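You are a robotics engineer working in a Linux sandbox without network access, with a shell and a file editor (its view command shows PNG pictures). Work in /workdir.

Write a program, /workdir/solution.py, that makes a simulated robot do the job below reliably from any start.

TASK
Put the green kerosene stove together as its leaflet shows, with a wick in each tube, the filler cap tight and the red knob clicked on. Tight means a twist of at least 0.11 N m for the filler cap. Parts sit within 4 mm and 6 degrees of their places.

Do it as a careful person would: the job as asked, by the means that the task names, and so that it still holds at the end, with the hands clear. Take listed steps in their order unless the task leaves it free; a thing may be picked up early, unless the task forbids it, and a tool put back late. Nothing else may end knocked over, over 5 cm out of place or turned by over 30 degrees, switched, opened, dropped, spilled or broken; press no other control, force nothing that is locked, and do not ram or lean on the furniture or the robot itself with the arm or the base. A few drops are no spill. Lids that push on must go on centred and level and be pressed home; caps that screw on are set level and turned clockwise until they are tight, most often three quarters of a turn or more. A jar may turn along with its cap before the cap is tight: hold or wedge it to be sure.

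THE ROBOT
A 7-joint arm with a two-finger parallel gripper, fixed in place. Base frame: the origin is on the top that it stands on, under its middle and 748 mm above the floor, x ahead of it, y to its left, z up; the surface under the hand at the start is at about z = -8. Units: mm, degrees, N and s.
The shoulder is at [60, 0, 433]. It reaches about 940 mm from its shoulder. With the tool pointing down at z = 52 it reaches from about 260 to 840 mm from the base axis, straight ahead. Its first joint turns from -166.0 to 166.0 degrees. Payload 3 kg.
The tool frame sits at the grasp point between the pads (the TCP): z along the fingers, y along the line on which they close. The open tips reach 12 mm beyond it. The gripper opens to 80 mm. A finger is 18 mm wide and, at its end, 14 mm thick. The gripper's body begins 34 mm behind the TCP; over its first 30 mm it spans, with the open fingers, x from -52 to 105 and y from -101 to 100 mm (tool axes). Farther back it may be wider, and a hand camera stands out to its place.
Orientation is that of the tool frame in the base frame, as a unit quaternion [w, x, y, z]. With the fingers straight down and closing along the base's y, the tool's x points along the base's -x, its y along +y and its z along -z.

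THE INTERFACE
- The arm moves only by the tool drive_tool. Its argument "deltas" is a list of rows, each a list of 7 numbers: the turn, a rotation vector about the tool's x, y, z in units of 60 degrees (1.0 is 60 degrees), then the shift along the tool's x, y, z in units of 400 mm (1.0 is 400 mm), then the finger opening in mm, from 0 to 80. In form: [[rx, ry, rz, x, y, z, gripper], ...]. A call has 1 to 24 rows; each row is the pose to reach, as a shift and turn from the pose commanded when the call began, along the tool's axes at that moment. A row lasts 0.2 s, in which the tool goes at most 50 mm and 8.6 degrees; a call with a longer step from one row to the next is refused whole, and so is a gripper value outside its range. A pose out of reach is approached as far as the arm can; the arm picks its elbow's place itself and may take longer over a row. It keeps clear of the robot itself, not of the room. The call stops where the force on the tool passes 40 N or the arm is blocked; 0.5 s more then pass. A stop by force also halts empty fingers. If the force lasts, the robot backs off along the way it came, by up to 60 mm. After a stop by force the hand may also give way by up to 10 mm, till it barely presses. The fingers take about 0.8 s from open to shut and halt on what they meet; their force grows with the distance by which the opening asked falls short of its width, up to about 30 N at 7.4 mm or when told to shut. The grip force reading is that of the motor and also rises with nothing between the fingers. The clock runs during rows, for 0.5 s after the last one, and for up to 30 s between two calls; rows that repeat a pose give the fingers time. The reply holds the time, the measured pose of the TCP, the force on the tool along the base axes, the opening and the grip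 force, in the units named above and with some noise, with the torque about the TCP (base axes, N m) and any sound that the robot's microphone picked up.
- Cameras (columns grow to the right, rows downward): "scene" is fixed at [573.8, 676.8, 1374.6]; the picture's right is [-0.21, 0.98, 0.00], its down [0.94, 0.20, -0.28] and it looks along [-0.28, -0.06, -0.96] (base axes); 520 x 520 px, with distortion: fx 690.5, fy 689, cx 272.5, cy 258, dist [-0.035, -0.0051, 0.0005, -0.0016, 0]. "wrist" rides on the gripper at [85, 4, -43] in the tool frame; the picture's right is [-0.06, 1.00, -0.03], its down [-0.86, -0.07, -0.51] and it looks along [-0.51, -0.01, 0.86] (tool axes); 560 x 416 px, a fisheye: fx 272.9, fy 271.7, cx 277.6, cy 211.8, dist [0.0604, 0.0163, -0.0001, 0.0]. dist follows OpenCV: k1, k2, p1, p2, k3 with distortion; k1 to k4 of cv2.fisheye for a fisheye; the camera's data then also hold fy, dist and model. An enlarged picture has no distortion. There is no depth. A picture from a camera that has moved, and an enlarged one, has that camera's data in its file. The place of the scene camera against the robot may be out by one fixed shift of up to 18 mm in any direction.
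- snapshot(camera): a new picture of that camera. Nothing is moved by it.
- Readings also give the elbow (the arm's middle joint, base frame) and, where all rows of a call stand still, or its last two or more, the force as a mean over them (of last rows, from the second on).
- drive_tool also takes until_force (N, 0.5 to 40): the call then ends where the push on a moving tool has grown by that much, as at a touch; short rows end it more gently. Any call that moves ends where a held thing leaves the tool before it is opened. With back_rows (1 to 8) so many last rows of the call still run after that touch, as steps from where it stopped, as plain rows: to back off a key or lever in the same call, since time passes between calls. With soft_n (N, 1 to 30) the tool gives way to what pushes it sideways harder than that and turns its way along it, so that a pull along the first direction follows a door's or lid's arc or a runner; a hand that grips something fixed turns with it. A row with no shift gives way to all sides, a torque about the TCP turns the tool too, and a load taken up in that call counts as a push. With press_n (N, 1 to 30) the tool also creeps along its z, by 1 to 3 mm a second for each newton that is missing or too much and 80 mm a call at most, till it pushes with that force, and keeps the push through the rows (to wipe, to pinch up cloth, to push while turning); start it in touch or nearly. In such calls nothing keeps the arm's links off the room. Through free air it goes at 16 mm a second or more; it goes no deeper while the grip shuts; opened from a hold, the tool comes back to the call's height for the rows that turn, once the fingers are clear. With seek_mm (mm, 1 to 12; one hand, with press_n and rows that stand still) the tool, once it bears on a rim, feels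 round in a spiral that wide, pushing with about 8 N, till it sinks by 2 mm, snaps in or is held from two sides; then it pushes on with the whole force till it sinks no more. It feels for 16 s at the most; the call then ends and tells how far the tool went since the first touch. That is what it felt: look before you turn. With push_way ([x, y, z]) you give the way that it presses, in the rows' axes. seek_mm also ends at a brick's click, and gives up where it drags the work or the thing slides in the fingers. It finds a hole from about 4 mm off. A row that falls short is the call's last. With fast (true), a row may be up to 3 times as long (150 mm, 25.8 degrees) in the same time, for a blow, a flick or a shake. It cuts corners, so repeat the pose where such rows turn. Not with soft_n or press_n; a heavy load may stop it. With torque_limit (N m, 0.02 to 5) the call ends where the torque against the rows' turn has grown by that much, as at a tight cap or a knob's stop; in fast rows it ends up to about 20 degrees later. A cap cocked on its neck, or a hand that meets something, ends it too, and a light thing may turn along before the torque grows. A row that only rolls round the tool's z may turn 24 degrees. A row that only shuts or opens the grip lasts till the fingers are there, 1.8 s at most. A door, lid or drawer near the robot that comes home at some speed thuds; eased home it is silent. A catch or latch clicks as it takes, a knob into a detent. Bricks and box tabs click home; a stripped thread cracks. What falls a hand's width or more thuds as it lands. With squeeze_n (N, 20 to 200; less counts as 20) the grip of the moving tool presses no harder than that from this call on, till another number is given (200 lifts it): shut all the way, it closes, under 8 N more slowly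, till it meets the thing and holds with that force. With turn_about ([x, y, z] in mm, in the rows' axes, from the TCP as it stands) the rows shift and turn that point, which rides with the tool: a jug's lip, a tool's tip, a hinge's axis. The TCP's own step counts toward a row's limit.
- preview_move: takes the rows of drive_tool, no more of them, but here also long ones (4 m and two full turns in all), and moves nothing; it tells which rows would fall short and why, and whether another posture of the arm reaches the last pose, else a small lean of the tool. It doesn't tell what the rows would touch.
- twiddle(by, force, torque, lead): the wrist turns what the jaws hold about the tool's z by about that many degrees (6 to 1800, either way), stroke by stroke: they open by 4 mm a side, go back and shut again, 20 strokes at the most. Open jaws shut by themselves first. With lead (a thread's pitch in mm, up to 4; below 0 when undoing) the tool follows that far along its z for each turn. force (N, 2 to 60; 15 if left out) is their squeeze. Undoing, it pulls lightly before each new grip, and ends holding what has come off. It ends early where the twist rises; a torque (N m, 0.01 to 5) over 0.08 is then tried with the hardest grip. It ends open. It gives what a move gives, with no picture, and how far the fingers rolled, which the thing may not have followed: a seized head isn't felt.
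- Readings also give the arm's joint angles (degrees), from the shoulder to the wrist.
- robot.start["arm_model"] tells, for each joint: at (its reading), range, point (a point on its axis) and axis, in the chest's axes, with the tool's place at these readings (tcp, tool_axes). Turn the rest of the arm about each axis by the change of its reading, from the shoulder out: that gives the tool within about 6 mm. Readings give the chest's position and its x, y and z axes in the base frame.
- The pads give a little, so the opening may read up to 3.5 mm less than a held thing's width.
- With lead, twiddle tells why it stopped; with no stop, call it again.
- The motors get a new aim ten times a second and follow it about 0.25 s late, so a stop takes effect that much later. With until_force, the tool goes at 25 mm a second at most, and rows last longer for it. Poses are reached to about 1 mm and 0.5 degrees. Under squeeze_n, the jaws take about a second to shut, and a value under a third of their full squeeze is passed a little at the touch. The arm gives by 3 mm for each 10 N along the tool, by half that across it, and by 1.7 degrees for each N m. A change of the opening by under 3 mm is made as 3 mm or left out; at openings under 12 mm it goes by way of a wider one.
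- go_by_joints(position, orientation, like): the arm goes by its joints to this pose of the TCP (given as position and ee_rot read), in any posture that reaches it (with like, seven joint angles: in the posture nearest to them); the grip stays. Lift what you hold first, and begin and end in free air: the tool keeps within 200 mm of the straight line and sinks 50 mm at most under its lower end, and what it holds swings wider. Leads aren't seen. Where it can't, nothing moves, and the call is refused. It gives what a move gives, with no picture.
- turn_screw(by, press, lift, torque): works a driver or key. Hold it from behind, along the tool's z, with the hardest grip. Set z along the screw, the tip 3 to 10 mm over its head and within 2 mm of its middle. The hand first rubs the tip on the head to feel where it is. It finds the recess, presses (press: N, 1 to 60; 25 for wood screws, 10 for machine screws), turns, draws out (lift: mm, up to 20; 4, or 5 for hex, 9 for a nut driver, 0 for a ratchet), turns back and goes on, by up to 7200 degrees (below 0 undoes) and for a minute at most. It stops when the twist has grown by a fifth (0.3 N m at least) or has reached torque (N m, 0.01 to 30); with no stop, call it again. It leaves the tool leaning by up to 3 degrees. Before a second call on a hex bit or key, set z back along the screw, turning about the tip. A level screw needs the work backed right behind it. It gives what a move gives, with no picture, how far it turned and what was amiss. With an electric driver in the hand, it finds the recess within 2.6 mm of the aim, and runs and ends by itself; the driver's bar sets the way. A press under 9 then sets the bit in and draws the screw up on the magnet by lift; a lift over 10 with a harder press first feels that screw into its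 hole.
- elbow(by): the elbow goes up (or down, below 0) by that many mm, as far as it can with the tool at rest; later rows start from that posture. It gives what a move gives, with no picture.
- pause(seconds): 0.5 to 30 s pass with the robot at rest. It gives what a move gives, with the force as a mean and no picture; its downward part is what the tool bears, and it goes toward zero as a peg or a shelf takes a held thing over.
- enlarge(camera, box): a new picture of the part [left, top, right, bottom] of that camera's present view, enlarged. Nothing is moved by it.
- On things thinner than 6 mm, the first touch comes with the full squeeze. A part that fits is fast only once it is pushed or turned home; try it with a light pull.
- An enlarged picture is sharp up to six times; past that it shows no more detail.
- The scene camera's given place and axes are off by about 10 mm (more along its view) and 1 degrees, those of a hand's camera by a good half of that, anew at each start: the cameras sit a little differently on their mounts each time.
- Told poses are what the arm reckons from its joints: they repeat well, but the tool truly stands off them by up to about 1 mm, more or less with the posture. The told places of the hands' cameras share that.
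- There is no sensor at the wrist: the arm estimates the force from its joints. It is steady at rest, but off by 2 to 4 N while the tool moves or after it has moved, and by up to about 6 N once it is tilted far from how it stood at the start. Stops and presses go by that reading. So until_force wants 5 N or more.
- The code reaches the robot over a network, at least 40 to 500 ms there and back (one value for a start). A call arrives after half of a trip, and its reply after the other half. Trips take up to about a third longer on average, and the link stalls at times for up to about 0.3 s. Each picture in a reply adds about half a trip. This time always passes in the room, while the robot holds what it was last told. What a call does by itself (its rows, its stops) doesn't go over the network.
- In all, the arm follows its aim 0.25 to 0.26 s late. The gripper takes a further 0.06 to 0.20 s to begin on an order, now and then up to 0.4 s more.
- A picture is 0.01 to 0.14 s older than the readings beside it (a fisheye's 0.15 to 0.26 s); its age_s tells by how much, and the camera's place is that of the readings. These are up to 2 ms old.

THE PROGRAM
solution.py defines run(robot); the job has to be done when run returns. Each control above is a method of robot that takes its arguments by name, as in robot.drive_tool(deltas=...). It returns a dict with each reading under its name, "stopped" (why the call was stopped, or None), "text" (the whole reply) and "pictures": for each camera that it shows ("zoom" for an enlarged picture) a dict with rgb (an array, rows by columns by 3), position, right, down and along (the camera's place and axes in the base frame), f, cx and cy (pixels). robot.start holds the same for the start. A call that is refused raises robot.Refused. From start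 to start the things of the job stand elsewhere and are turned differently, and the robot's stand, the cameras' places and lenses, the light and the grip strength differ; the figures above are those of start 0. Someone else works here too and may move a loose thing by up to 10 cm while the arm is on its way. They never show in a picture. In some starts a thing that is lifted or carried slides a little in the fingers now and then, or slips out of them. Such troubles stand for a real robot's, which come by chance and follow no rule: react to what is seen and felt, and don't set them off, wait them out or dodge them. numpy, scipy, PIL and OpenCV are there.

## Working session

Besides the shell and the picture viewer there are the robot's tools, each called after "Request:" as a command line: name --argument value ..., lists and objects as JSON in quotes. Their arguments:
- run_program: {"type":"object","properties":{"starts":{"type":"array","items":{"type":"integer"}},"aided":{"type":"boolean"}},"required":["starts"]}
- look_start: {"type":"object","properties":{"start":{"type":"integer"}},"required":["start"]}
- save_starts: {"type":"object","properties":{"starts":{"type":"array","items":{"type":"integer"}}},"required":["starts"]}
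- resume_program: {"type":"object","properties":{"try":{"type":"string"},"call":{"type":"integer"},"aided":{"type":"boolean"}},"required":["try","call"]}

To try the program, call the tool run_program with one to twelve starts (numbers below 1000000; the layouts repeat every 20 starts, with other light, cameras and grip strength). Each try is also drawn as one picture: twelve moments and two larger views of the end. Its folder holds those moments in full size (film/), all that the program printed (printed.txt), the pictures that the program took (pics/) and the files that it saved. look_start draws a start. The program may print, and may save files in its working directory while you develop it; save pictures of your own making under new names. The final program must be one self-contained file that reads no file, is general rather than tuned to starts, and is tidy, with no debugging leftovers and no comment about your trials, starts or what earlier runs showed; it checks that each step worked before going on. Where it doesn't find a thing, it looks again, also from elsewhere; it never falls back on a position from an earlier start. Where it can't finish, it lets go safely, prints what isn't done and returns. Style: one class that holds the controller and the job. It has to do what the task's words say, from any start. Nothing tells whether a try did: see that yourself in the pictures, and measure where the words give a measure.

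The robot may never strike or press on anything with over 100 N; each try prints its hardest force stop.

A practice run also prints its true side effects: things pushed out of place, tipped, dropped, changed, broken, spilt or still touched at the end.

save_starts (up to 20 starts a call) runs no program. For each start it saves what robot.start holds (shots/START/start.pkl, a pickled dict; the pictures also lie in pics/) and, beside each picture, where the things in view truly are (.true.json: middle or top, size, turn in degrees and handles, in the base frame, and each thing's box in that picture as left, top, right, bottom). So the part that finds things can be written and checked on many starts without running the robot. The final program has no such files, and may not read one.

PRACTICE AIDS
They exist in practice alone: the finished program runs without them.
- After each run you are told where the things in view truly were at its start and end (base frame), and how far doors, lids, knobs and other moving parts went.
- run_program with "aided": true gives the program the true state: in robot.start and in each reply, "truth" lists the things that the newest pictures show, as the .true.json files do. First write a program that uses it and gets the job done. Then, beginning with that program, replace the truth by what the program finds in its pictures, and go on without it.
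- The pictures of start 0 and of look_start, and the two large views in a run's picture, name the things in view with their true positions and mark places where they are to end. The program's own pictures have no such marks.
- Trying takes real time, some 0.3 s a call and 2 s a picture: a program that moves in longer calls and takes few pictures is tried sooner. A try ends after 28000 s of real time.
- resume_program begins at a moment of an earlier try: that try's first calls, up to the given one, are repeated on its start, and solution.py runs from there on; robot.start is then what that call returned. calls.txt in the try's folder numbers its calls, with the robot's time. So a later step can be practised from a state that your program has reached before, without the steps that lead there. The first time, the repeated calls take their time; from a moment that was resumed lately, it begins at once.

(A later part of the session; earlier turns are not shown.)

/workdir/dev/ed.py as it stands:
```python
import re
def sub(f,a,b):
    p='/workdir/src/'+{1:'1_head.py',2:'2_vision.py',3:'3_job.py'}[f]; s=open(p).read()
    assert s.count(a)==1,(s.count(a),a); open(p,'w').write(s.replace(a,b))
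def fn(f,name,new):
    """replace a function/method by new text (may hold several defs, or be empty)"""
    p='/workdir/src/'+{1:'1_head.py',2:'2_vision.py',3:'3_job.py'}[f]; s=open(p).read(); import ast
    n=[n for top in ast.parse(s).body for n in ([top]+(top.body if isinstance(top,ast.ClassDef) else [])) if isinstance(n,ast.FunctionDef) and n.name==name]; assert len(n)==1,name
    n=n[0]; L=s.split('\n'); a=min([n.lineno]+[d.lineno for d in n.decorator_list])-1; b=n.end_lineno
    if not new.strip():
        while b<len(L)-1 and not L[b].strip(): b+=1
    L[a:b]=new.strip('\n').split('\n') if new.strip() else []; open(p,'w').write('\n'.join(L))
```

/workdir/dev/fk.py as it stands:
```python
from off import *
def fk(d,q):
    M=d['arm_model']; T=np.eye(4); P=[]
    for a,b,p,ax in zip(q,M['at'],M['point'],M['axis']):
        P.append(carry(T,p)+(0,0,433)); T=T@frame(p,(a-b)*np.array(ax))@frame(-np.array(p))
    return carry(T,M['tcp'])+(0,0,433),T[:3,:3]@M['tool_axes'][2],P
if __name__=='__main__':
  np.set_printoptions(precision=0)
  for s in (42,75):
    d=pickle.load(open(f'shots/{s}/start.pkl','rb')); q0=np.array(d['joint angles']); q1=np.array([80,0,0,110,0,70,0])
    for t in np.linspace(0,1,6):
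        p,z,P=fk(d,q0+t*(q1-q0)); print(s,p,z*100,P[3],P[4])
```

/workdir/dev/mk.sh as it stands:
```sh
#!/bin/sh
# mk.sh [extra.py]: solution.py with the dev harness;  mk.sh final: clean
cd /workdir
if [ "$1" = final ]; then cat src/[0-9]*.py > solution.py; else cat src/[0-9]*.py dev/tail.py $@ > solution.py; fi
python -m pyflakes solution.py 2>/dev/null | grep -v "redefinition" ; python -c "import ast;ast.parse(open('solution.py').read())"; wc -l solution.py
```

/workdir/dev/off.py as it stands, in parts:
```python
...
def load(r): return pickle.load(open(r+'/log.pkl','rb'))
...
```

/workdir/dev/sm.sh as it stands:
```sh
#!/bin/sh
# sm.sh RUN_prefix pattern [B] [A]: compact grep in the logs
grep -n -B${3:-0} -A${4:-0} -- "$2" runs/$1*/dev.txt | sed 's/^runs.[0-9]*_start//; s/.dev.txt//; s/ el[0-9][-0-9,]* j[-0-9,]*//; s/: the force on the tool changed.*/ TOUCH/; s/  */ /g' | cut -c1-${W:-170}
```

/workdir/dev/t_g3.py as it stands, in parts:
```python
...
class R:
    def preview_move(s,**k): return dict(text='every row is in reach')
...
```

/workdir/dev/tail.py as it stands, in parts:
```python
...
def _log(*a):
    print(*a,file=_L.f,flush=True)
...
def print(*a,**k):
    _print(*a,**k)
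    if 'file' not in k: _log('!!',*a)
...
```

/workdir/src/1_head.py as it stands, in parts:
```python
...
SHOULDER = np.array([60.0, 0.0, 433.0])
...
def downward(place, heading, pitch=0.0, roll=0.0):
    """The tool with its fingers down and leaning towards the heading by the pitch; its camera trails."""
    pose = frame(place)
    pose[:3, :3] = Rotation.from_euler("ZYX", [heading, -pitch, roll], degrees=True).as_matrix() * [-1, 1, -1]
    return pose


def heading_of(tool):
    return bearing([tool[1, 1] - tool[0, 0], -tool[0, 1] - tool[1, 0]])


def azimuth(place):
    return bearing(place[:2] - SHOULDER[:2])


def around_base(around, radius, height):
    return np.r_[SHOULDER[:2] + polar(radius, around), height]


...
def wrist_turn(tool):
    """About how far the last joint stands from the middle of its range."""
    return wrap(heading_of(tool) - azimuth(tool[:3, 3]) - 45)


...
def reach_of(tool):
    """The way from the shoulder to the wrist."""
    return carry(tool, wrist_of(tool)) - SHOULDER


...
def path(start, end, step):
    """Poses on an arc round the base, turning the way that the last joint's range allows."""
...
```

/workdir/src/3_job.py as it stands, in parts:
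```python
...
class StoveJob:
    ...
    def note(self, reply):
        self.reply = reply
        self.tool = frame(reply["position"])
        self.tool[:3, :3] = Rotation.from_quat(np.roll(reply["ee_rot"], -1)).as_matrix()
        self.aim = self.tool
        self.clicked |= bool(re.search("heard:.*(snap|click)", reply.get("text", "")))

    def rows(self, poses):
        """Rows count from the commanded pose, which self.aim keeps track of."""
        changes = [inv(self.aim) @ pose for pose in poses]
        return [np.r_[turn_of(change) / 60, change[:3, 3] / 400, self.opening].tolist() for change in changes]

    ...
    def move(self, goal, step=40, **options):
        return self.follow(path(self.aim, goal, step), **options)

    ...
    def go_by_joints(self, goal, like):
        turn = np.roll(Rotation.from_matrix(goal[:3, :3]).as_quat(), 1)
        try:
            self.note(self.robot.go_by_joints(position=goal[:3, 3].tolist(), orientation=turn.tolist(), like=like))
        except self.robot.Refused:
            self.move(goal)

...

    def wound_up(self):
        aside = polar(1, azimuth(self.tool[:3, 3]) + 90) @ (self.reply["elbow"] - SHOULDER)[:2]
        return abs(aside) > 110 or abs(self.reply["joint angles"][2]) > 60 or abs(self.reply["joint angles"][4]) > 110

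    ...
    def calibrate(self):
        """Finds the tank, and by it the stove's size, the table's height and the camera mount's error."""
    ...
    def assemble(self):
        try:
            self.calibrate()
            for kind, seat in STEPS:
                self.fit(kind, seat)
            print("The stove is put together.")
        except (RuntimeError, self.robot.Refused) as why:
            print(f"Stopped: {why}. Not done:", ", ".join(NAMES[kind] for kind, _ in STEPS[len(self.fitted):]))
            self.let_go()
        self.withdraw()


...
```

```bash
cd /workdir && cat > /tmp/a.py <<'EOF'
import sys; sys.path.insert(0,'/workdir/dev')
from fk import *
import glob
np.set_printoptions(precision=0,suppress=True,linewidth=200)
R=[]
for f in glob.glob('shots/*/start.pkl'):
    s=int(f.split('/')[1]); d=pickle.load(open(f,'rb')); p,z,P=fk(d,d['joint angles'])
    R.append((azimuth(np.array(d['position'])),s,np.array(d['position']),np.array(d['joint angles']),np.array(d['elbow']),P[4]))
for r in sorted(R,key=lambda r:-r[0])[:16]: print('%.0f'%r[0],*r[1:])
print(len(R), [int(r[0]) for r in sorted(R,key=lambda r:-r[0])])
print(d['arm_model']['range'])
EOF
python /tmp/a.py; cat runs/028_start42/dev.txt | cut -c1-260 | head -40
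```

```text
122 100 [-248.  502.  315.] [  9. -48. 102. 113.  53.  66.  88.] [-197.   40.  630.] [-251.  414.  522.]
121 75 [-243.  504.  298.] [  8. -48. 104. 114.  54.  64.  87.] [-197.   47.  629.] [-247.  416.  505.]
117 87 [-159.  435.  284.] [125.   3.  -8. 139.   1.  38. 116.] [ 13.  87. 744.] [-120.  356.  490.]
114 42 [-83. 326. 323.] [ 51. -52.  66. 157.  53.  64.  74.] [-140. -129.  656.] [-106.  241.  529.]
110 35 [-88. 401. 352.] [ 85. -16.  25. 147.   9.  48. 104.] [ 24. -11. 757.] [-68. 315. 558.]
109 27 [-98. 449. 331.] [ 67.  -6.  42. 140.   5.  45. 106.] [ 21.  50. 753.] [-74. 364. 538.]
108 25 [-68. 398. 365.] [ 90. -18.  18. 148.   7.  50. 102.] [ 35. -23. 758.] [-49. 313. 572.]
107 95 [-63. 405. 302.] [ 58. -14.  50. 150.  17.  40.  95.] [ -7.  14. 752.] [-55. 318. 509.]
105 66 [-47. 386. 302.] [ 64. -17.  44. 154.  19.  40.  92.] [ -8.  -8. 752.] [-44. 298. 509.]
105 82 [-50. 408. 336.] [ 71. -16.  34. 149.  13.  45.  96.] [  8.  -7. 755.] [-41. 320. 543.]
105 1 [-83. 540. 326.] [126.  10. -22. 123.   5.  48. 101.] [  8. 123. 731.] [-66. 454. 533.]
103 64 [-66. 530. 308.] [125.  10. -22. 127.   5.  44. 100.] [ 12. 122. 732.] [-51. 444. 514.]
101 102 [-52. 549. 302.] [126.  13. -24. 124.   8.  45.  96.] [  4. 137. 724.] [-42. 462. 509.]
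98 80 [  8. 390. 327.] [ 62. -21.  37. 154.  18.  45.  84.] [ -9. -24. 751.] [ -1. 302. 534.]
97 22 [ 14. 383. 290.] [ 58. -17.  41. 157.  19.  38.  83.] [ -5.  -2. 753.] [  4. 296. 497.]
95 7 [ 25. 386. 278.] [ 55. -15.  43. 157.  18.  35.  82.] [ -1.  12. 754.] [ 13. 299. 485.]
60 [121, 121, 116, 113, 110, 109, 107, 106, 105, 105, 104, 103, 101, 97, 96, 95, 94, 94, 93, 91, 91, 90, 89, 87, 82, 81, 79, 79, 76, 72, 70, 66, 64, 59, 58, 54, 53, 51, 51, 49, 47, 46, 43, 41, 38, 37, 37, 35, 34, 32, 29, 28, 25, 24, 23, 19, 8, 4, 1, -60]
[[-164.0, 164.0], [-99.0, 99.0], [-164.0, 164.0], [6.0, 174.0], [-164.0, 164.0], [-33.0, 179.0], [-209.0, 119.0]]
direct it found no way there;
t0.03 it found no way there;
t0.06 it found no way there;
t0.10 it found no way there;
t0.15 it found no way there;
t0.20 it found no way there;
t0.30 it found no way there;
t0.40 it found no way there;
t0.60 it found no way there;
t0.80 it found no way there;
t1.00 it found no way there;
[80, -30, 0, 150, 0, 60, 0] it found no way there;
[114, 0, 0, 130, 0, 50, 75] it found no way there;
[114, 40, 0, 60, 0, 120, 75] it found no way there;
[0, 0, 0, 110, 0, 70, 0] it found no way there;
[150, 0, 0, 110, 0, 70, 0] it found no way there;
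any it found no way there;
2 t5 follow  [-219.9  484.6  399.8] h-0 F [ 1.6  1.1 -1.1] Mz 0.03 g 80.0 0.0 el618,230 j17,-56,84,56,82,83
120 560 True [-219  484  399] [ 16 -55  83 114  56  81  83] [-209    5  618]
direct it found no way there;
3 t8 follow  [-274.9  580.4  399.9] h0 F [ 1.7  1.8 -0.4] Mz 0.1 g 80.0 0.0 el491,198 j-8,-84,74,84,106,84 out of reach, approached as far as the arm can: row 4 (row 4: the arm would meet the robot's body; short by 10.0 mm and 0.0 degrees)
120 680 False [-274  580  399] [ -7 -83  73  86  84 106  84] [-238  121  491]
direct it found no way there;
4 t9 follow  [-275.   580.4  399.9] h0 F [ 1.6  2.2 -0.4] Mz 0.01 g 80.0 0.2 el491,198 j-8,-84,74,84,106,84 out of reach, approached as far as the arm can: row 1 (row 1: the arm would meet the robot's body; short by 39.0 mm and 0.0 degrees)
100 680 False [-275  580  399] [ -7 -83  74  86  84 106  84] [-237  120  491]
direct it found no way there;
5 t10 follow  [-275.   580.4  399.9] h0 F [ 1.6  2.4 -0.3] Mz 0.0 g 80.0 0.0 el491,198 j-8,-84,74,84,106,84 out of reach, approached as far as the arm can: row 1 (row 1: the arm would meet the robot's body; short by 39.0 mm and 0.0 degrees)
80 680 False [-275  580  399] [ -7 -83  74  86  84 106  84] [-237  120  491]
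direct it found no way there;
real 20.086089611053467 cpu 0.357778903
```

View /workdir/shots/42/pics/000_scene.png

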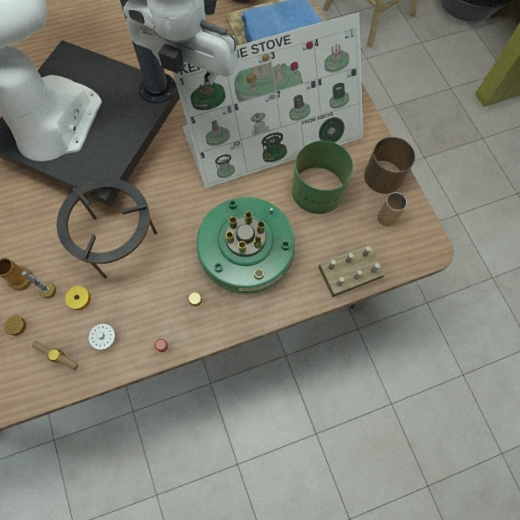

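```bash
cd /workdir && grep -h -i "elbow" runs/026_start42/dev.txt | cut -c1-330 | head -5; cat > dev/x6.py <<'EOF'
def _main(j):
    r=j.robot.r; h0=heading_of(j.tool); good=[]; rng=np.random.default_rng(1); rec=[]
    for k in range(500):
        az=rng.uniform(80,175); rad=rng.uniform(250,700); z=rng.uniform(300,850)
        via=downward(around_base(az,rad,z),az+45+rng.uniform(-140,140),rng.uniform(-40,60),rng.uniform(-45,45))
        g=downward(around_base(50,480,max(z,450) if z<600 else 600),50)
        P=path(j.aim,via,100); P=P[::len(P)//9+1]+[via]; Q=path(via,g,100); Q=Q[::len(Q)//11+1]+[g]
        try: t=r.preview_move(deltas=j.rows(P+Q))['text']
        except r.Refused as e: t='REF '+str(e)
        rec.append((via,len(P),len(Q),t))
        if 'every row is in' in t: good.append(via); _log('OK az%.0f r%.0f z%.0f'%(az,rad,z),'turn %.0f'%wrist_turn(via),'wrist',reach_of(via)+SHOULDER)
    pickle.dump(rec,open('rec.pkl','wb'))
    _log(t[:700])
    for by in (30,200,-30,-60,200):
        try: _log(by,[l for l in j.robot.elbow(by=by)['text'].split('\n') if l.startswith('elbow')])
        except r.Refused as e: _log(by,e)
EOF
dev/mk.sh dev/x6.py
```

```text
1631 solution.py
```

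Request:
run_program --starts '[42,75]' --aided true

```text
start 42: the program ran to its end; ended at 87 s after 506 calls; force stops 0; side effects: none; picture: runs/031_start42/film.png
truly, at the start (base frame, mm): stove tank middle [86.0, 523.0, 55.0], turned 135.0 degrees; stove wick middle [80.0, 747.0, 30.0], turned 105.0 degrees; stove wick middle [52.0, 716.0, 30.0], turned 22.0 degrees; stove wick middle [49.0, 776.0, 30.0], turned 102.0 degrees; stove wick middle [21.0, 745.0, 30.0], turned 65.0 degrees; stove wick middle [19.0, 805.0, 30.0], turned -147.0 degrees; stove wick middle [-10.0, 774.0, 30.0], turned -26.0 degrees; inner flame sleeve middle [-130.0, 790.0, 39.0], turned -99.0 degrees; outer flame sleeve middle [-233.0, 744.0, 47.0], turned -140.0 degrees; flame spreader middle [404.0, 331.0, 11.0], turned 177.0 degrees; heat shield middle [-129.0, 613.0, 55.0], turned -52.0 degrees; pot stand middle [196.0, 247.0, 69.0], turned 161.0 degrees; filler cap middle [242.0, 474.0, 5.0], turned -92.0 degrees; wick knob middle [365.0, 456.0, 6.0], turned -44.0 degrees; stove leaflet middle [-233.0, 445.0, 129.0], turned 135.0 degrees
truly, at the end (base frame, mm): stove tank middle [86.0, 523.0, 55.0], turned 135.0 degrees; stove wick middle [80.0, 747.0, 30.0], turned 105.0 degrees; stove wick middle [52.0, 716.0, 30.0], turned 22.0 degrees; stove wick middle [49.0, 776.0, 30.0], turned 102.0 degrees; stove wick middle [21.0, 745.0, 30.0], turned 65.0 degrees; stove wick middle [19.0, 805.0, 30.0], turned -147.0 degrees; stove wick middle [-10.0, 774.0, 30.0], turned -26.0 degrees; inner flame sleeve middle [-130.0, 790.0, 39.0], turned -99.0 degrees; outer flame sleeve middle [-233.0, 744.0, 47.0], turned -140.0 degrees; flame spreader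 middle [404.0, 331.0, 11.0], turned 177.0 degrees; heat shield middle [-129.0, 613.0, 55.0], turned -52.0 degrees; pot stand middle [196.0, 247.0, 69.0], turned 161.0 degrees; filler cap middle [242.0, 474.0, 5.0], turned -92.0 degrees; wick knob middle [365.0, 456.0, 6.0], turned -44.0 degrees; stove leaflet middle [-233.0, 445.0, 129.0], turned 135.0 degrees

start 75: the program ran to its end; ended at 104 s after 506 calls; force stops 0; side effects: none; picture: runs/031_start75/film.png
truly, at the start (base frame, mm): stove tank middle [142.0, 481.0, 50.0], turned 122.0 degrees; stove wick middle [96.0, 753.0, 24.0], turned 82.0 degrees; stove wick middle [85.0, 712.0, 24.0], turned 8.0 degrees; stove wick middle [55.0, 764.0, 24.0], turned 123.0 degrees; stove wick middle [43.0, 723.0, 24.0], turned -45.0 degrees; stove wick middle [14.0, 776.0, 24.0], turned -41.0 degrees; stove wick middle [2.0, 735.0, 24.0], turned 154.0 degrees; inner flame sleeve middle [-119.0, 772.0, 34.0], turned 30.0 degrees; outer flame sleeve middle [-182.0, 682.0, 42.0], turned 151.0 degrees; flame spreader middle [310.0, 376.0, 5.0], turned 173.0 degrees; heat shield middle [-28.0, 614.0, 49.0], turned 121.0 degrees; pot stand middle [242.0, 226.0, 64.0], turned 40.0 degrees; filler cap middle [316.0, 559.0, -1.0], turned 143.0 degrees; wick knob middle [255.0, 629.0, 0.0], turned -128.0 degrees; stove leaflet middle [-164.0, 411.0, 117.0], turned 139.0 degrees; folded t-shirt middle [-445.0, 308.0, 32.0], turned -39.0 degrees
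truly, at the end (base frame, mm): stove tank middle [142.0, 481.0, 50.0], turned 122.0 degrees; stove wick middle [96.0, 753.0, 24.0], turned 82.0 degrees; stove wick middle [85.0, 712.0, 24.0], turned 8.0 degrees; stove wick middle [55.0, 764.0, 24.0], turned 123.0 degrees; stove wick middle [43.0, 723.0, 24.0], turned -45.0 degrees; stove wick middle [14.0, 776.0, 24.0], turned -41.0 degrees; stove wick middle [2.0, 735.0, 24.0], turned 154.0 degrees; inner flame sleeve middle [-119.0, 772.0, 34.0], turned 30.0 degrees; outer flame sleeve middle [-182.0, 682.0, 42.0], turned 151.0 degrees; flame spreader middle [310.0, 376.0, 5.0], turned 173.0 degrees; heat shield middle [-28.0, 614.0, 49.0], turned 121.0 degrees; pot stand middle [242.0, 226.0, 64.0], turned 40.0 degrees; filler cap middle [316.0, 559.0, -1.0], turned 143.0 degrees; wick knob middle [255.0, 629.0, 0.0], turned -128.0 degrees; stove leaflet middle [-164.0, 411.0, 117.0], turned 139.0 degrees; folded t-shirt middle [-445.0, 308.0, 32.0], turned -39.0 degrees
```

```bash
cd /workdir && for s in 42 75; do grep -c ^OK runs/031_start$s/dev.txt; grep ^OK runs/031_start$s/dev.txt | head -25; grep -v ^OK runs/031_start$s/dev.txt | cut -c1-420; done
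```

```text
0
would fall short: row 3, 4, 5, 6, 7, 8, 9, 10, 11, 12, 13, 14, 15, 16, 17, 18 (row 3: the arm would meet the robot's body; short by 72.0 mm and 21.0 degrees; another posture of the arm reaches the last pose)
2 t83  elbow [-82.8 325.6 322.8] h-0 F [0.  0.  0.1] Mz -0.01 g 80.0 0.2 el656,235 j51,-52,66,53,64,74 out of reach, approached as far as the arm can: row 1
30 ['elbow: [-140.0, -129.1, 656.1]']
3 t84  elbow [-82.8 325.6 322.8] h-0 F [ 0.1 -0.4 -0.1] Mz -0.02 g 80.0 0.1 el656,235 j51,-52,66,53,64,74 out of reach, approached as far as the arm can: row 1
200 ['elbow: [-140.0, -129.1, 656.1]']
4 t85  elbow [-82.8 325.7 322.7] h-0 F [-0.8  1.  -0.4] Mz 0.02 g 80.0 0.1 el631,257 j48,-57,68,57,68,72
-30 ['elbow: [-161.9, -134.0, 630.9]']
5 t86  elbow [-83.  325.6 322.7] h0 F [ 0.4  0.8 -0.5] Mz -0.09 g 80.0 0.1 el566,298 j42,-70,71,65,79,66
-60 ['elbow: [-206.2, -135.8, 566.1]']
6 t87  elbow [-82.7 325.6 322.9] h-0 F [2.  0.  0.3] Mz -0.11 g 80.0 0.2 el657,235 j51,-52,65,53,64,75 out of reach, approached as far as the arm can: row 1
200 ['elbow: [-140.1, -129.0, 657.2]']
real 972.8158009052277 cpu 3.233074607
0
would fall short: row 5, 6, 7, 8, 9, 10, 11, 12, 13, 14, 15, 16, 17, 18 (row 5: the arm would meet the robot's body; short by 34.0 mm and 8.0 degrees; another posture of the arm reaches the last pose)
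2 t99  elbow [-243.5  504.1  297.8] h0 F [0.3 0.  0.7] Mz 0.02 g 80.0 0.0 el629,196 j8,-48,104,54,64,87 out of reach, approached as far as the arm can: row 1
30 ['elbow: [-196.9, 47.2, 629.0]']
3 t100  elbow [-243.5  504.1  297.8] h0 F [0.3 0.1 0.8] Mz 0.02 g 80.0 0.1 el629,196 j8,-48,104,54,64,87 out of reach, approached as far as the arm can: row 1
200 ['elbow: [-196.9, 47.2, 629.0]']
4 t102  elbow [-243.5  504.   297.8] h0 F [0.5 0.4 0.3] Mz 0.04 g 80.0 0.1 el595,223 j10,-57,99,62,71,84
-30 ['elbow: [-221.0, 35.0, 595.1]']
5 t103  elbow [-243.8  504.   297.9] h0 F [ 0.1 -0.3  0.2] Mz 0.03 g 80.0 0.1 el540,250 j11,-70,92,72,81,80
-60 ['elbow: [-248.0, 25.9, 539.8]']
6 t104  elbow [-243.4  504.2  297.9] h0 F [1. 0. 0.] Mz -0.14 g 80.0 0.0 el628,197 j8,-48,104,54,64,87 out of reach, approached as far as the arm can: row 1
200 ['elbow: [-198.1, 46.0, 628.0]']
real 814.4640374183655 cpu 3.157727583
```

```bash
cd /workdir && cat > /tmp/a.py <<'EOF'
import sys; sys.path.insert(0,'/workdir/dev')
from fk import *
import json
np.set_printoptions(precision=0,suppress=True,linewidth=200)
d=pickle.load(open('shots/42/start.pkl','rb'))
p=d['pictures']['scene']
def ray(u,v): return np.array(p['along'])+(u-p['cx'])/p['f']*np.array(p['right'])+(v-p['cy'])/p['f']*np.array(p['down'])
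for u,v in ((155,90),(105,203),(178,92),(65,42),(245,243)):
    r=ray(u,v); print((u,v),p['position']+r*(20-p['position'][2])/r[2])
Q=[(51,-52,66,157,53,64,74),(8,-48,104,114,54,64,87),(9,-48,102,113,53,66,88),(16,-55,83,114,56,81,83),(-7,-83,73,86,84,106,84)]
for q in Q:
    t,z,P=fk(d,q); print(np.array(P).round().tolist(),t)
EOF
python /tmp/a.py; ls runs/029_start2/pics | head -20; ls runs/029_start2
```

```text
(155, 90) [-198.  146.   20.]
(105, 203) [130. 197.  20.]
(178, 92) [-217.  202.   20.]
(65, 42) [-234. -145.   20.]
(245, 243) [ 84. 531.  20.]
[[60.0, 0.0, 433.0], [60.0, 0.0, 433.0], [-97.0, -194.0, 628.0], [-142.0, -130.0, 654.0], [-108.0, 241.0, 529.0], [-108.0, 241.0, 529.0], [-84.0, 325.0, 421.0]] [-83. 324. 321.]
[[60.0, 0.0, 433.0], [60.0, 0.0, 433.0], [-173.0, -33.0, 645.0], [-197.0, 45.0, 630.0], [-251.0, 414.0, 506.0], [-251.0, 414.0, 506.0], [-249.0, 502.0, 400.0]] [-250.  502.  300.]
[[60.0, 0.0, 433.0], [60.0, 0.0, 433.0], [-172.0, -37.0, 645.0], [-196.0, 41.0, 632.0], [-253.0, 414.0, 523.0], [-253.0, 414.0, 523.0], [-252.0, 502.0, 416.0]] [-253.  503.  316.]
[[60.0, 0.0, 433.0], [60.0, 0.0, 433.0], [-189.0, -71.0, 614.0], [-206.0, 9.0, 623.0], [-221.0, 401.0, 615.0], [-221.0, 401.0, 615.0], [-211.0, 490.0, 509.0]] [-212.  492.  409.]
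[[60.0, 0.0, 433.0], [60.0, 0.0, 433.0], [-251.0, 38.0, 472.0], [-239.0, 116.0, 495.0], [-289.0, 486.0, 618.0], [-289.0, 486.0, 618.0], [-281.0, 576.0, 513.0]] [-281.  578.  413.]
000_scene.json
000_scene.png
000_wrist.json
000_wrist.png
001_wrist.json
001_wrist.png
004_wrist.json
004_wrist.png
006_wrist.json
006_wrist.png
calls.txt
dev.txt
film
film.png
log.pkl
pics
printed.txt
solution.py
```

View /workdir/runs/031_start75/film.png

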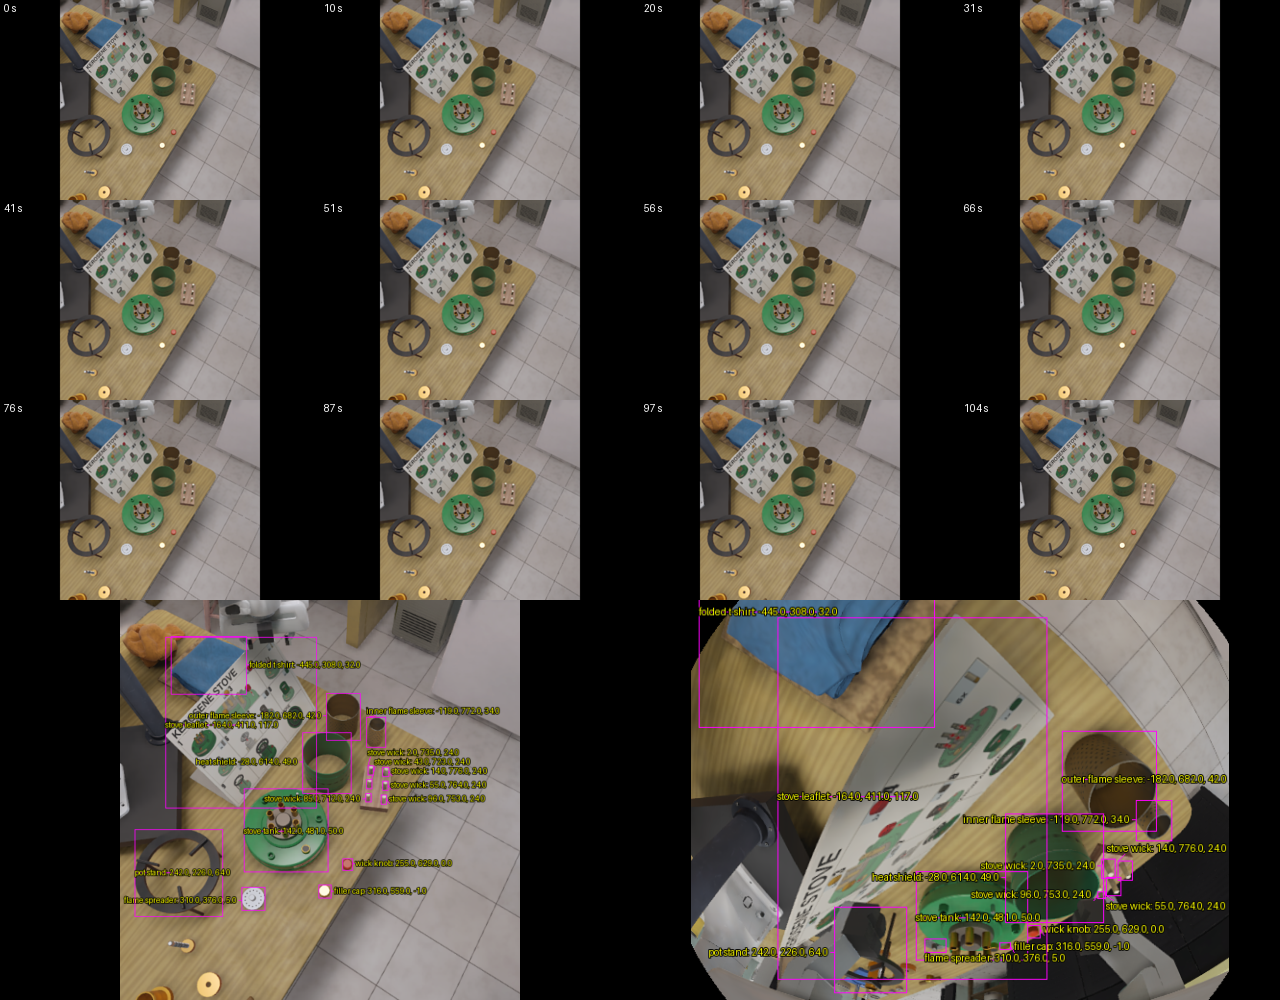

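```bash
cd /workdir; cat > dev/x6.py <<'EOF'
def _main(j):
    r=j.robot.r
    def gbj(goal,like):
        turn = np.roll(Rotation.from_matrix(goal[:3, :3]).as_quat(), 1)
        try:
            j.note(j.robot.go_by_joints(position=goal[:3, 3].tolist(), orientation=turn.tolist(), like=like)); _log('   elbow',j.reply['elbow']); return True
        except r.Refused as e: _log('refused',str(e)[:200]); return False
    a=azimuth(j.tool[:3,3])
    j.move(downward(around_base(145,520,450),145+45+wrist_turn(j.tool))); _log('   elbow',j.reply['elbow'])
    j.robot.snapshot(camera='wrist')
    j.move(downward(around_base(179,480,550),179)); _log('   elbow',j.reply['elbow'])
    j.robot.snapshot(camera='wrist')
    gbj(downward(around_base(179,130,850),179,30),[160,-30,20,60,0,60,0])
    j.robot.snapshot(camera='wrist')
    gbj(downward(around_base(80,130,850),80,30),[80,-30,0,60,0,60,0])
    gbj(downward(around_base(80,500,450),80),[80,0,0,110,0,70,0])
EOF
dev/mk.sh dev/x6.py
```

```text
1631 solution.py
```

Request:
run_program --starts '[42,75,100]' --aided true

```text
start 42: the program ran to its end; ended at 19 s after 9 calls; force stops 0; side effects: none; picture: runs/032_start42/film.png
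truly, at the start (base frame, mm): stove tank middle [86.0, 523.0, 55.0], turned 135.0 degrees; stove wick middle [80.0, 747.0, 30.0], turned 105.0 degrees; stove wick middle [52.0, 716.0, 30.0], turned 22.0 degrees; stove wick middle [49.0, 776.0, 30.0], turned 102.0 degrees; stove wick middle [21.0, 745.0, 30.0], turned 65.0 degrees; stove wick middle [19.0, 805.0, 30.0], turned -147.0 degrees; stove wick middle [-10.0, 774.0, 30.0], turned -26.0 degrees; inner flame sleeve middle [-130.0, 790.0, 39.0], turned -99.0 degrees; outer flame sleeve middle [-233.0, 744.0, 47.0], turned -140.0 degrees; flame spreader middle [404.0, 331.0, 11.0], turned 177.0 degrees; heat shield middle [-129.0, 613.0, 55.0], turned -52.0 degrees; pot stand middle [196.0, 247.0, 69.0], turned 161.0 degrees; filler cap middle [242.0, 474.0, 5.0], turned -92.0 degrees; wick knob middle [365.0, 456.0, 6.0], turned -44.0 degrees; stove leaflet middle [-233.0, 445.0, 129.0], turned 135.0 degrees
truly, at the end (base frame, mm): stove tank middle [86.0, 523.0, 55.0], turned 135.0 degrees; stove wick middle [80.0, 747.0, 30.0], turned 105.0 degrees; stove wick middle [52.0, 716.0, 30.0], turned 22.0 degrees; stove wick middle [49.0, 776.0, 30.0], turned 102.0 degrees; stove wick middle [21.0, 745.0, 30.0], turned 65.0 degrees; stove wick middle [19.0, 805.0, 30.0], turned -147.0 degrees; stove wick middle [-10.0, 774.0, 30.0], turned -26.0 degrees; inner flame sleeve middle [-130.0, 790.0, 39.0], turned -99.0 degrees; outer flame sleeve middle [-233.0, 744.0, 47.0], turned -140.0 degrees; flame spreader middle [404.0, 331.0, 11.0], turned 177.0 degrees; heat shield middle [-129.0, 613.0, 55.0], turned -52.0 degrees; pot stand middle [196.0, 247.0, 69.0], turned 161.0 degrees; filler cap middle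 [242.0, 474.0, 5.0], turned -92.0 degrees; wick knob middle [365.0, 456.0, 6.0], turned -44.0 degrees

start 75: the program ran to its end; ended at 19 s after 9 calls; force stops 0; side effects: none; picture: runs/032_start75/film.png
truly, at the start (base frame, mm): stove tank middle [103.0, 490.0, 49.0], turned 144.0 degrees; stove wick middle [95.0, 753.0, 24.0], turned 82.0 degrees; stove wick middle [84.0, 712.0, 24.0], turned 8.0 degrees; stove wick middle [55.0, 764.0, 24.0], turned 123.0 degrees; stove wick middle [44.0, 724.0, 24.0], turned -45.0 degrees; stove wick middle [14.0, 775.0, 24.0], turned -41.0 degrees; stove wick middle [3.0, 735.0, 24.0], turned 154.0 degrees; inner flame sleeve middle [-119.0, 772.0, 33.0], turned 30.0 degrees; outer flame sleeve middle [-182.0, 682.0, 41.0], turned 151.0 degrees; flame spreader middle [310.0, 376.0, 5.0], turned 173.0 degrees; heat shield middle [-62.0, 616.0, 48.0], turned 114.0 degrees; pot stand middle [242.0, 226.0, 62.0], turned 40.0 degrees; filler cap middle [316.0, 559.0, -1.0], turned 143.0 degrees; wick knob middle [255.0, 629.0, 0.0], turned -128.0 degrees; stove leaflet middle [-164.0, 411.0, 123.0], turned 139.0 degrees; folded t-shirt middle [-445.0, 308.0, 32.0], turned -39.0 degrees
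truly, at the end (base frame, mm): stove tank middle [103.0, 490.0, 49.0], turned 144.0 degrees; stove wick middle [95.0, 753.0, 24.0], turned 82.0 degrees; stove wick middle [84.0, 712.0, 24.0], turned 8.0 degrees; stove wick middle [55.0, 764.0, 24.0], turned 123.0 degrees; stove wick middle [44.0, 724.0, 24.0], turned -45.0 degrees; stove wick middle [14.0, 775.0, 24.0], turned -41.0 degrees; stove wick middle [3.0, 735.0, 24.0], turned 154.0 degrees; inner flame sleeve middle [-119.0, 772.0, 33.0], turned 30.0 degrees; outer flame sleeve middle [-182.0, 682.0, 41.0], turned 151.0 degrees; flame spreader middle [310.0, 376.0, 5.0], turned 173.0 degrees; heat shield middle [-62.0, 616.0, 48.0], turned 114.0 degrees; pot stand middle [242.0, 226.0, 62.0], turned 40.0 degrees; filler cap middle [316.0, 559.0, -1.0], turned 143.0 degrees; wick knob middle [255.0, 629.0, 0.0], turned -128.0 degrees

start 100: the program ran to its end; ended at 19 s after 9 calls; force stops 0; side effects: none; picture: runs/032_start100/film.png
truly, at the start (base frame, mm): stove tank middle [168.0, 498.0, 50.0], turned 137.0 degrees; stove wick middle [99.0, 714.0, 25.0], turned -81.0 degrees; stove wick middle [65.0, 688.0, 25.0], turned -174.0 degrees; stove wick middle [72.0, 748.0, 25.0], turned 160.0 degrees; stove wick middle [39.0, 721.0, 25.0], turned -180.0 degrees; stove wick middle [46.0, 781.0, 25.0], turned 47.0 degrees; stove wick middle [13.0, 755.0, 25.0], turned -90.0 degrees; inner flame sleeve middle [-211.0, 667.0, 35.0], turned -61.0 degrees; outer flame sleeve middle [-94.0, 791.0, 42.0], turned 103.0 degrees; flame spreader middle [395.0, 460.0, 6.0], turned -66.0 degrees; heat shield middle [-19.0, 605.0, 50.0], turned 131.0 degrees; pot stand middle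 [340.0, 301.0, 64.0], turned 131.0 degrees; filler cap middle [170.0, 672.0, 0.0], turned -160.0 degrees; wick knob middle [506.0, 362.0, 1.0], turned 172.0 degrees; stove leaflet middle [-70.0, 373.0, 120.0], turned 136.0 degrees; folded t-shirt middle [-443.0, 368.0, 33.0], turned -45.0 degrees
truly, at the end (base frame, mm): stove tank middle [168.0, 498.0, 50.0], turned 137.0 degrees; stove wick middle [99.0, 714.0, 25.0], turned -81.0 degrees; stove wick middle [65.0, 688.0, 25.0], turned -174.0 degrees; stove wick middle [72.0, 748.0, 25.0], turned 160.0 degrees; stove wick middle [39.0, 721.0, 25.0], turned -180.0 degrees; stove wick middle [46.0, 781.0, 25.0], turned 47.0 degrees; stove wick middle [13.0, 755.0, 25.0], turned -90.0 degrees; inner flame sleeve middle [-211.0, 667.0, 35.0], turned -61.0 degrees; outer flame sleeve middle [-94.0, 791.0, 42.0], turned 103.0 degrees; flame spreader middle [395.0, 460.0, 6.0], turned -66.0 degrees; heat shield middle [-19.0, 605.0, 50.0], turned 131.0 degrees; pot stand middle [340.0, 301.0, 64.0], turned 131.0 degrees; filler cap middle [170.0, 672.0, 0.0], turned -160.0 degrees; wick knob middle [506.0, 362.0, 1.0], turned 172.0 degrees; stove leaflet middle [-70.0, 373.0, 120.0], turned 136.0 degrees
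```

```bash
cd /workdir && for s in 42 75 100; do sed 's/ F \[[^]]*\] Mz [-0-9.]* g [0-9. ]*/ /' runs/032_start$s/dev.txt | cut -c1-220; done; python - <<'EOF'
import cv2,glob,numpy as np
R=[np.hstack([cv2.imread(f) for f in sorted(glob.glob(f'/workdir/runs/032_start{s}/pics/*wrist.png'))[-3:]]) for s in (42,75,100)]
cv2.imwrite('/workdir/v/a.png',cv2.resize(np.vstack(R),None,fx=.75,fy=.75))
EOF
```

```text
2 t3 follow  [-366.   298.4  450.1] h31 el670,208 j53,-45,75,44,79,81
   elbow [-131.1, -120.0, 669.9]
4 t8 follow  [-419.5    8.   550.1] h179 el723,147 j108,-33,57,27,84,-23
   elbow [34.1, -146.8, 722.9]
6 t12  go_by_joints [-69.5   2.2 849.8] h179 el678,99 j24,-56,-7,50,173,-109
   elbow [-133.9, -96.2, 677.8]
8 t16  go_by_joints [ 82.7 127.9 850.3] h80 el646,11 j77,-64,0,1,108,-2
   elbow [5.9, -242.0, 646.0]
9 t18  go_by_joints [146.5 492.1 450. ] h80 el758,2 j77,-9,3,0,63,-0
   elbow [63.1, 31.9, 757.9]
real 16.524890661239624 cpu 0.53107362
2 t3 follow  [-366.3  298.2  449.8] h23 el677,200 j54,-43,76,43,78,91
   elbow [-123.1, -116.0, 677.0]
4 t8 follow  [-420.5    8.5  550. ] h179 el729,137 j110,-30,56,25,83,-21
   elbow [35.9, -136.1, 729.1]
6 t13  go_by_joints [-70.3   2.5 850.1] h179 el677,100 j24,-56,-7,50,173,-109
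   elbow [-134.1, -95.8, 677.1]
8 t17  go_by_joints [ 83.1 127.9 850. ] h80 el646,9 j78,-64,0,1,108,-2
   elbow [7.1, -242.0, 645.9]
9 t19  go_by_joints [146.7 492.4 449.6] h80 el758,3 j77,-9,3,0,63,-0
   elbow [62.9, 33.0, 757.9]
real 19.1757493019104 cpu 0.690461624
2 t3 follow  [-365.9  297.   449.6] h24 el675,203 j54,-44,75,43,78,90
   elbow [-125.0, -118.1, 674.9]
4 t8 follow  [-419.9    8.1  549.8] h179 el728,138 j110,-31,56,25,83,-21
   elbow [37.1, -137.2, 727.9]
6 t13  go_by_joints [-70.1   2.1 849.7] h179 el677,99 j24,-56,-7,50,173,-109
   elbow [-134.9, -96.1, 677.2]
8 t16  go_by_joints [ 82.6 127.8 850.2] h80 el646,11 j78,-64,0,1,108,-2
   elbow [6.0, -240.9, 646.1]
9 t19  go_by_joints [146.7 492.3 450. ] h80 el758,3 j77,-9,3,0,63,-0
   elbow [62.9, 32.0, 757.9]
real 17.186565160751343 cpu 0.58072146
```

View /workdir/v/a.png

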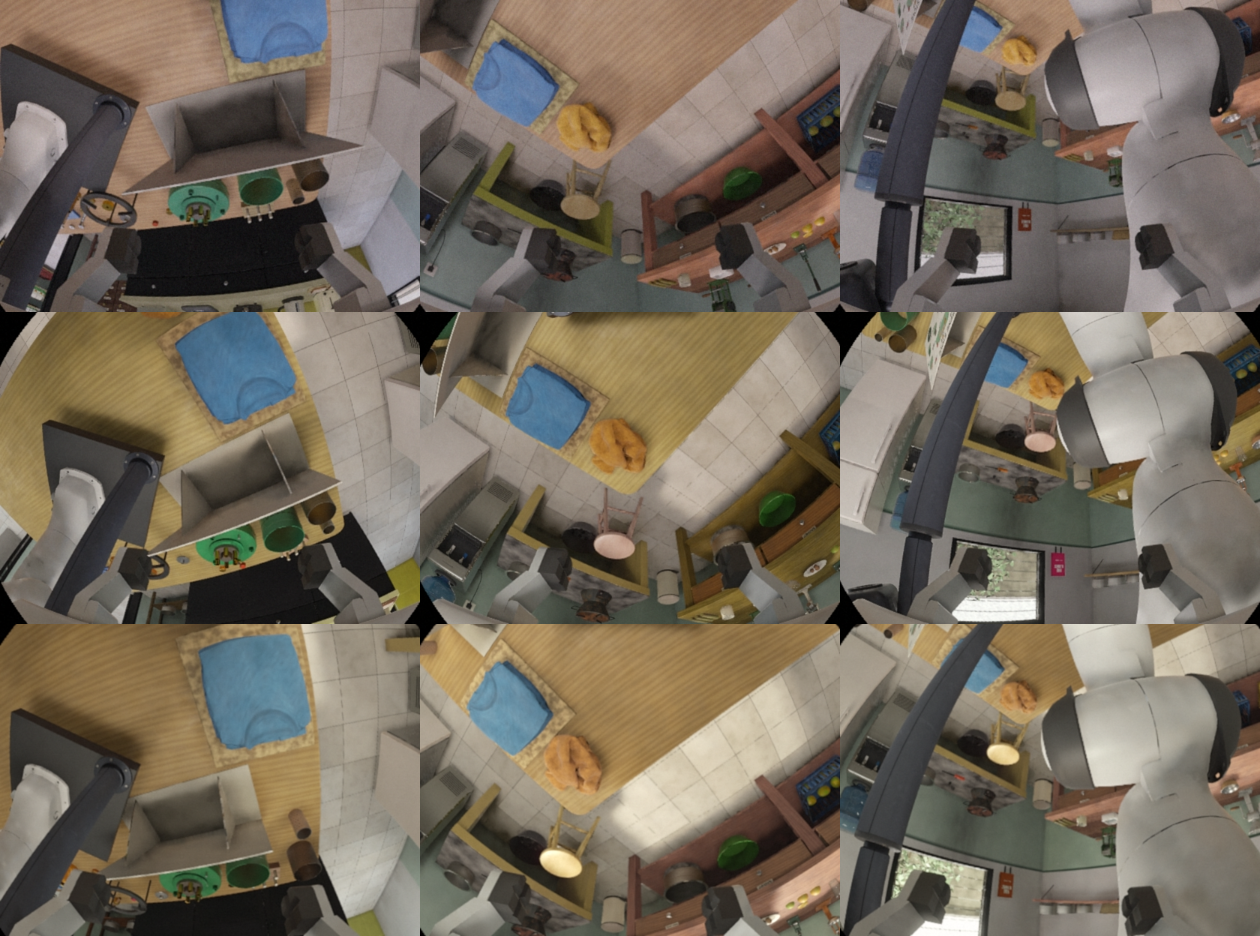

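```bash
cd /workdir/dev && cat > p23.py <<'EOF'
from ed import *
sub(3,'''    def wound_up(self):''','''    def unhook(self):
        """Frees an arm that begins with its forearm behind the robot's mast: round the back and over the base."""
        if self.reply["elbow"][0] < -80 and azimuth(self.tool[:3, 3]) > 90:
            self.move(downward(around_base(145, 520, 450), 190 + wrist_turn(self.tool)))
            self.move(downward(around_base(179, 480, 550), 179))
            self.go_by_joints(downward(around_base(179, 130, 850), 179, 30), [160, -30, 20, 60, 0, 60, 0])
            self.go_by_joints(downward(around_base(80, 130, 850), 80, 30), [80, -30, 0, 60, 0, 60, 0])

    def wound_up(self):''')
sub(3,'''        try:
            self.calibrate()''','''        try:
            self.unhook()
            self.calibrate()''')
EOF
python p23.py; cd ..; cat dev/x5.py; dev/sm.sh 0[12] "slipped out" 1 0 | grep -v "^--" | cut -c1-150 | head -60
```

```text
def _main(j):
    j.calibrate(); j.survey(); rng=np.random.default_rng(int(abs(j.tank[0,3])*1000)); done=set(); place=j.place
    def dropping(kind,seat):
        if kind in done: return place(kind,seat)
        done.add(kind); R=in_rows(j.aim,j.route(j.seated_tool(seat,j.plan_turn(j.seat_pose(seat))))); k=int(rng.integers(1,max(2,len(R)-2)))
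        j.follow(R[:k]); t=rng.choice([0,0,-15,15]); _log('INJECT',kind,'%d/%d'%(k,len(R)),t,'h %.0f'%(hull_of(j.load.model,j.tool@j.load.held)[:,2].min()-j.table))
        if t: j.follow([raised(j.aim@frame(turn=(0,t,0)),8)])
        j.opening,j.load=j.load.gap+8,None; j.follow([raised(p@frame(turn=(0,t,0)),8*bool(t)) for p in R[k:k+2]]); j.last_seen=j.tool
        raise RuntimeError('injected')
    j.place=dropping; j.tighten=lambda seat:None; home=j.is_home; j.is_home=lambda p,s:home(p,s) or (p is not None and s==STEPS[0][1])
    ch=j.choose; j.choose=lambda k,l:([p for p in j.loose if p.model.shape=="wick"==k] or [ch(k,l)])[0]
    for kind,seat in STEPS[:3]+STEPS[8:]:
        try: j.fit(kind,seat); _log('RESULT ok',kind)
        except RuntimeError as e: _log('RESULT FAIL',kind); break
_print=lambda *a,**k:(_L.f.write(' '.join(map(str,a))+'\n'),_L.f.flush()) if 'file' in k else None
21-189-160 t385 fly<place [220.8 620. 171. ] h172 F [-1. 2.3 1.4] Mz -0.15 g 0.0 25.4 heard: thud stopped in row 6: the held thing left the tool; the 
21:190:!! red knob: it slipped out of the fingers
21-499-380 t824 follow<rise<pick [523.1 295. 54.6] h60 F [-0.4 1.9 0.1] Mz -0.08 g 0.0 26.8 stopped in row 4: the held thing left the tool; the comman
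21:500:!! spreader: it slipped out of the fingers
30-489-366 t724 follow<fly<place [455. 485.2 261.7] h94 F [-1.2 0.3 0.3] Mz 0.14 g 0.0 29.6 stopped in row 6: the held thing left the tool; the comman
30:490:!! pot stand: it slipped out of the fingers
0-553-419 t872 follow<fly<place [101. 635.4 261.5] h119 F [0.4 0.2 1.1] Mz -0.17 g 0.0 23.3 stopped in row 9: the held thing left the tool; the comman
0:554:!! heat shield: it slipped out of the fingers
11-405-305 t718 follow<fly<place [ 61.1 781.5 135.9] h-117 F [-0.1 2. -0.1] Mz -0.01 g 0.0 21.8 stopped in row 4: the held thing left the tool; the co
11:406:!! inner sleeve: it slipped out of the fingers
22-82-78 t180 follow<fly<place [202.8 528.5 104.6] h100 F [ 0.1 -0.7 -0.8] Mz -0.1 g 0.0 21.1 heard: thud stopped in row 7: the held thing left the to
22:83:!! filler cap: it slipped out of the fingers
1-181-177 t406 follow<rise<take [523.1 293.8 54.8] h80 F [ 1.2 1.4 -0.3] Mz -0.1 g 0.0 26.3 stopped in row 4: the held thing left the tool; the comman
1:182:!! spreader it slipped out of the fingers
10-214-194 t486 follow<rise<take [371.6 -20.8 134. ] h40 F [-0.2 -1.3 -0.1] Mz -0.14 g 0.0 19.5 stopped in row 5: the held thing left the tool; the co
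10:215:!! shield it slipped out of the fingers
1-816-656 t1609 follow<rise<take [523.2 294.5 55.4] h90 F [1. 1.3 0.1] Mz -0.08 g 0.0 25.5 stopped in row 5: the held thing left the tool; the command
1:817:!! spreader: it slipped out of the fingers
18-391-377 t1070 follow<fly<set_down [266.4 264.2 100.6] h-120 F [-0.2 2.1 0.1] Mz 0.02 g 0.0 22.4 stopped in row 12: the held thing left the tool; th
18:392:!! filler cap: it slipped out of the fingers
16-600-518 t1429 follow<rise<take [ 359.5 -127.3 153.4] h21 F [-0.7 1.8 -1.2] Mz -0.01 g 0.0 31.8 stopped in row 5: the held thing left the tool; the 
16:601:!! red knob: it slipped out of the fingers
18-414-353 t786 follow<rise<take [ 73.5 819.5 108.5] h120 F [-1.6 0.2 -1.1] Mz -0.1 g 17.4 0.1 stopped in row 5: the held thing left the tool; the com
18:415:!! inner sleeve: it slipped out of the fingers
2-203-199 t544 follow<fly<set_down [246.7 418.4 107. ] h67 F [ 0. -1.1 -0.2] Mz 0.17 g 0.0 17.4 stopped in row 17: the held thing left the tool; the c
2:204:!! filler cap: it slipped out of the fingers
2-419-406 t1225 follow<rise<take [250.5 434.3 45.2] h15 F [-2.1 -1.8 2.1] Mz 0.03 g 0.0 19.6 stopped in row 5: the held thing left the tool; the comma
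2:420:!! filler cap: it slipped out of the fingers
2-770-738 t2402 follow<fly<set_down [241.5 414. 111.5] h72 F [-1.6 -2.5 0.4] Mz 0.19 g 0.0 19.5 stopped in row 19: the held thing left the tool; the c
2:771:!! filler cap: it slipped out of the fingers
44-463-340 t794 follow<feel<lower [151.3 472.5 177.9] h126 F [1.2 2. 0.7] Mz -0.16 g 0.0 31.2 stopped in row 11: the held thing left the tool; the com
44:464:!! outer sleeve: it slipped out of the fingers
50-443-327 t810 follow<fly<place [334.2 685.7 223.5] h148 F [-1. 1.6 -0.5] Mz -0.1 g 0.0 25.2 stopped in row 6: the held thing left the tool; the comm
50:444:!! outer sleeve: it slipped out of the fingers
54-489-363 t1009 follow<fly<place [559.8 -91.1 217.5] h71 F [ 1.2 -0.4 0.2] Mz 0.08 g 0.0 31.2
54:490:!! inner sleeve: it slipped out of the fingers
59-483-368 t850 follow<rise<take [-84.1 736.1 120.9] h140 F [-2. -0.1 0.8] Mz -0.06 g 0.0 29.4 stopped in row 5: the held thing left the tool; the com
59:484:!! outer sleeve: it slipped out of the fingers
1-320-305 t771 follow [233.9 634.5 76.2] h-173 F [-0.1 0.9 0.6] Mz -0.09 g 0.0 17.1 stopped in row 5: the held thing left the tool; the commanded pose
1:321:!! red knob: it slipped out of the fingers
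1-726-636 t1548 follow<rise<take [523.9 294.3 54.9] h80 F [0.3 1.5 0.1] Mz -0.17 g 0.0 26.0 stopped in row 5: the held thing left the tool; the comman
1:727:!! spreader: it slipped out of the fingers
10-649-451 t1291 follow<fly<set_down [297.8 463.5 219.8] h124 F [-0.4 -1.6 -0.2] Mz -0.11 g 0.0 21.0 stopped in row 4: the held thing left the tool; t
10:650:!! inner sleeve: it slipped out of the fingers
17-1798-1306 t3310 follow<rise<take [518.7 -72.7 99.6] h128 F [-0.2 -0.8 -0.1] Mz 0.03 g 1.0 0.1 stopped in row 5: the held thing left the tool; the c
17:1799:!! inner sleeve: it slipped out of the fingers
19-1039-744 t2196 follow<fly<set_down [ 34.2 504.3 117.8] h6 F [0.6 0.5 1.1] Mz -0.04 g 0.0 25.9 stopped in row 9: the held thing left the tool; the c
19:1040:!! wick: it slipped out of the fingers
2-1158-879 t2201 follow<rise<withdraw [ -2.8 667.9 184. ] h-150 F [ 0.4 -3.3 0.2] Mz 0.13 g 0.0 17.4
2:1159:!! While drawing back: it slipped out of the fingers
2-1390-1020 t2593 follow<fly<place [ 85.4 523.7 226.4] h114 F [-0.8 -2.1 0.9] Mz 0.18 g 0.0 19.4
2:1391:!! inner sleeve: it slipped out of the fingers
```

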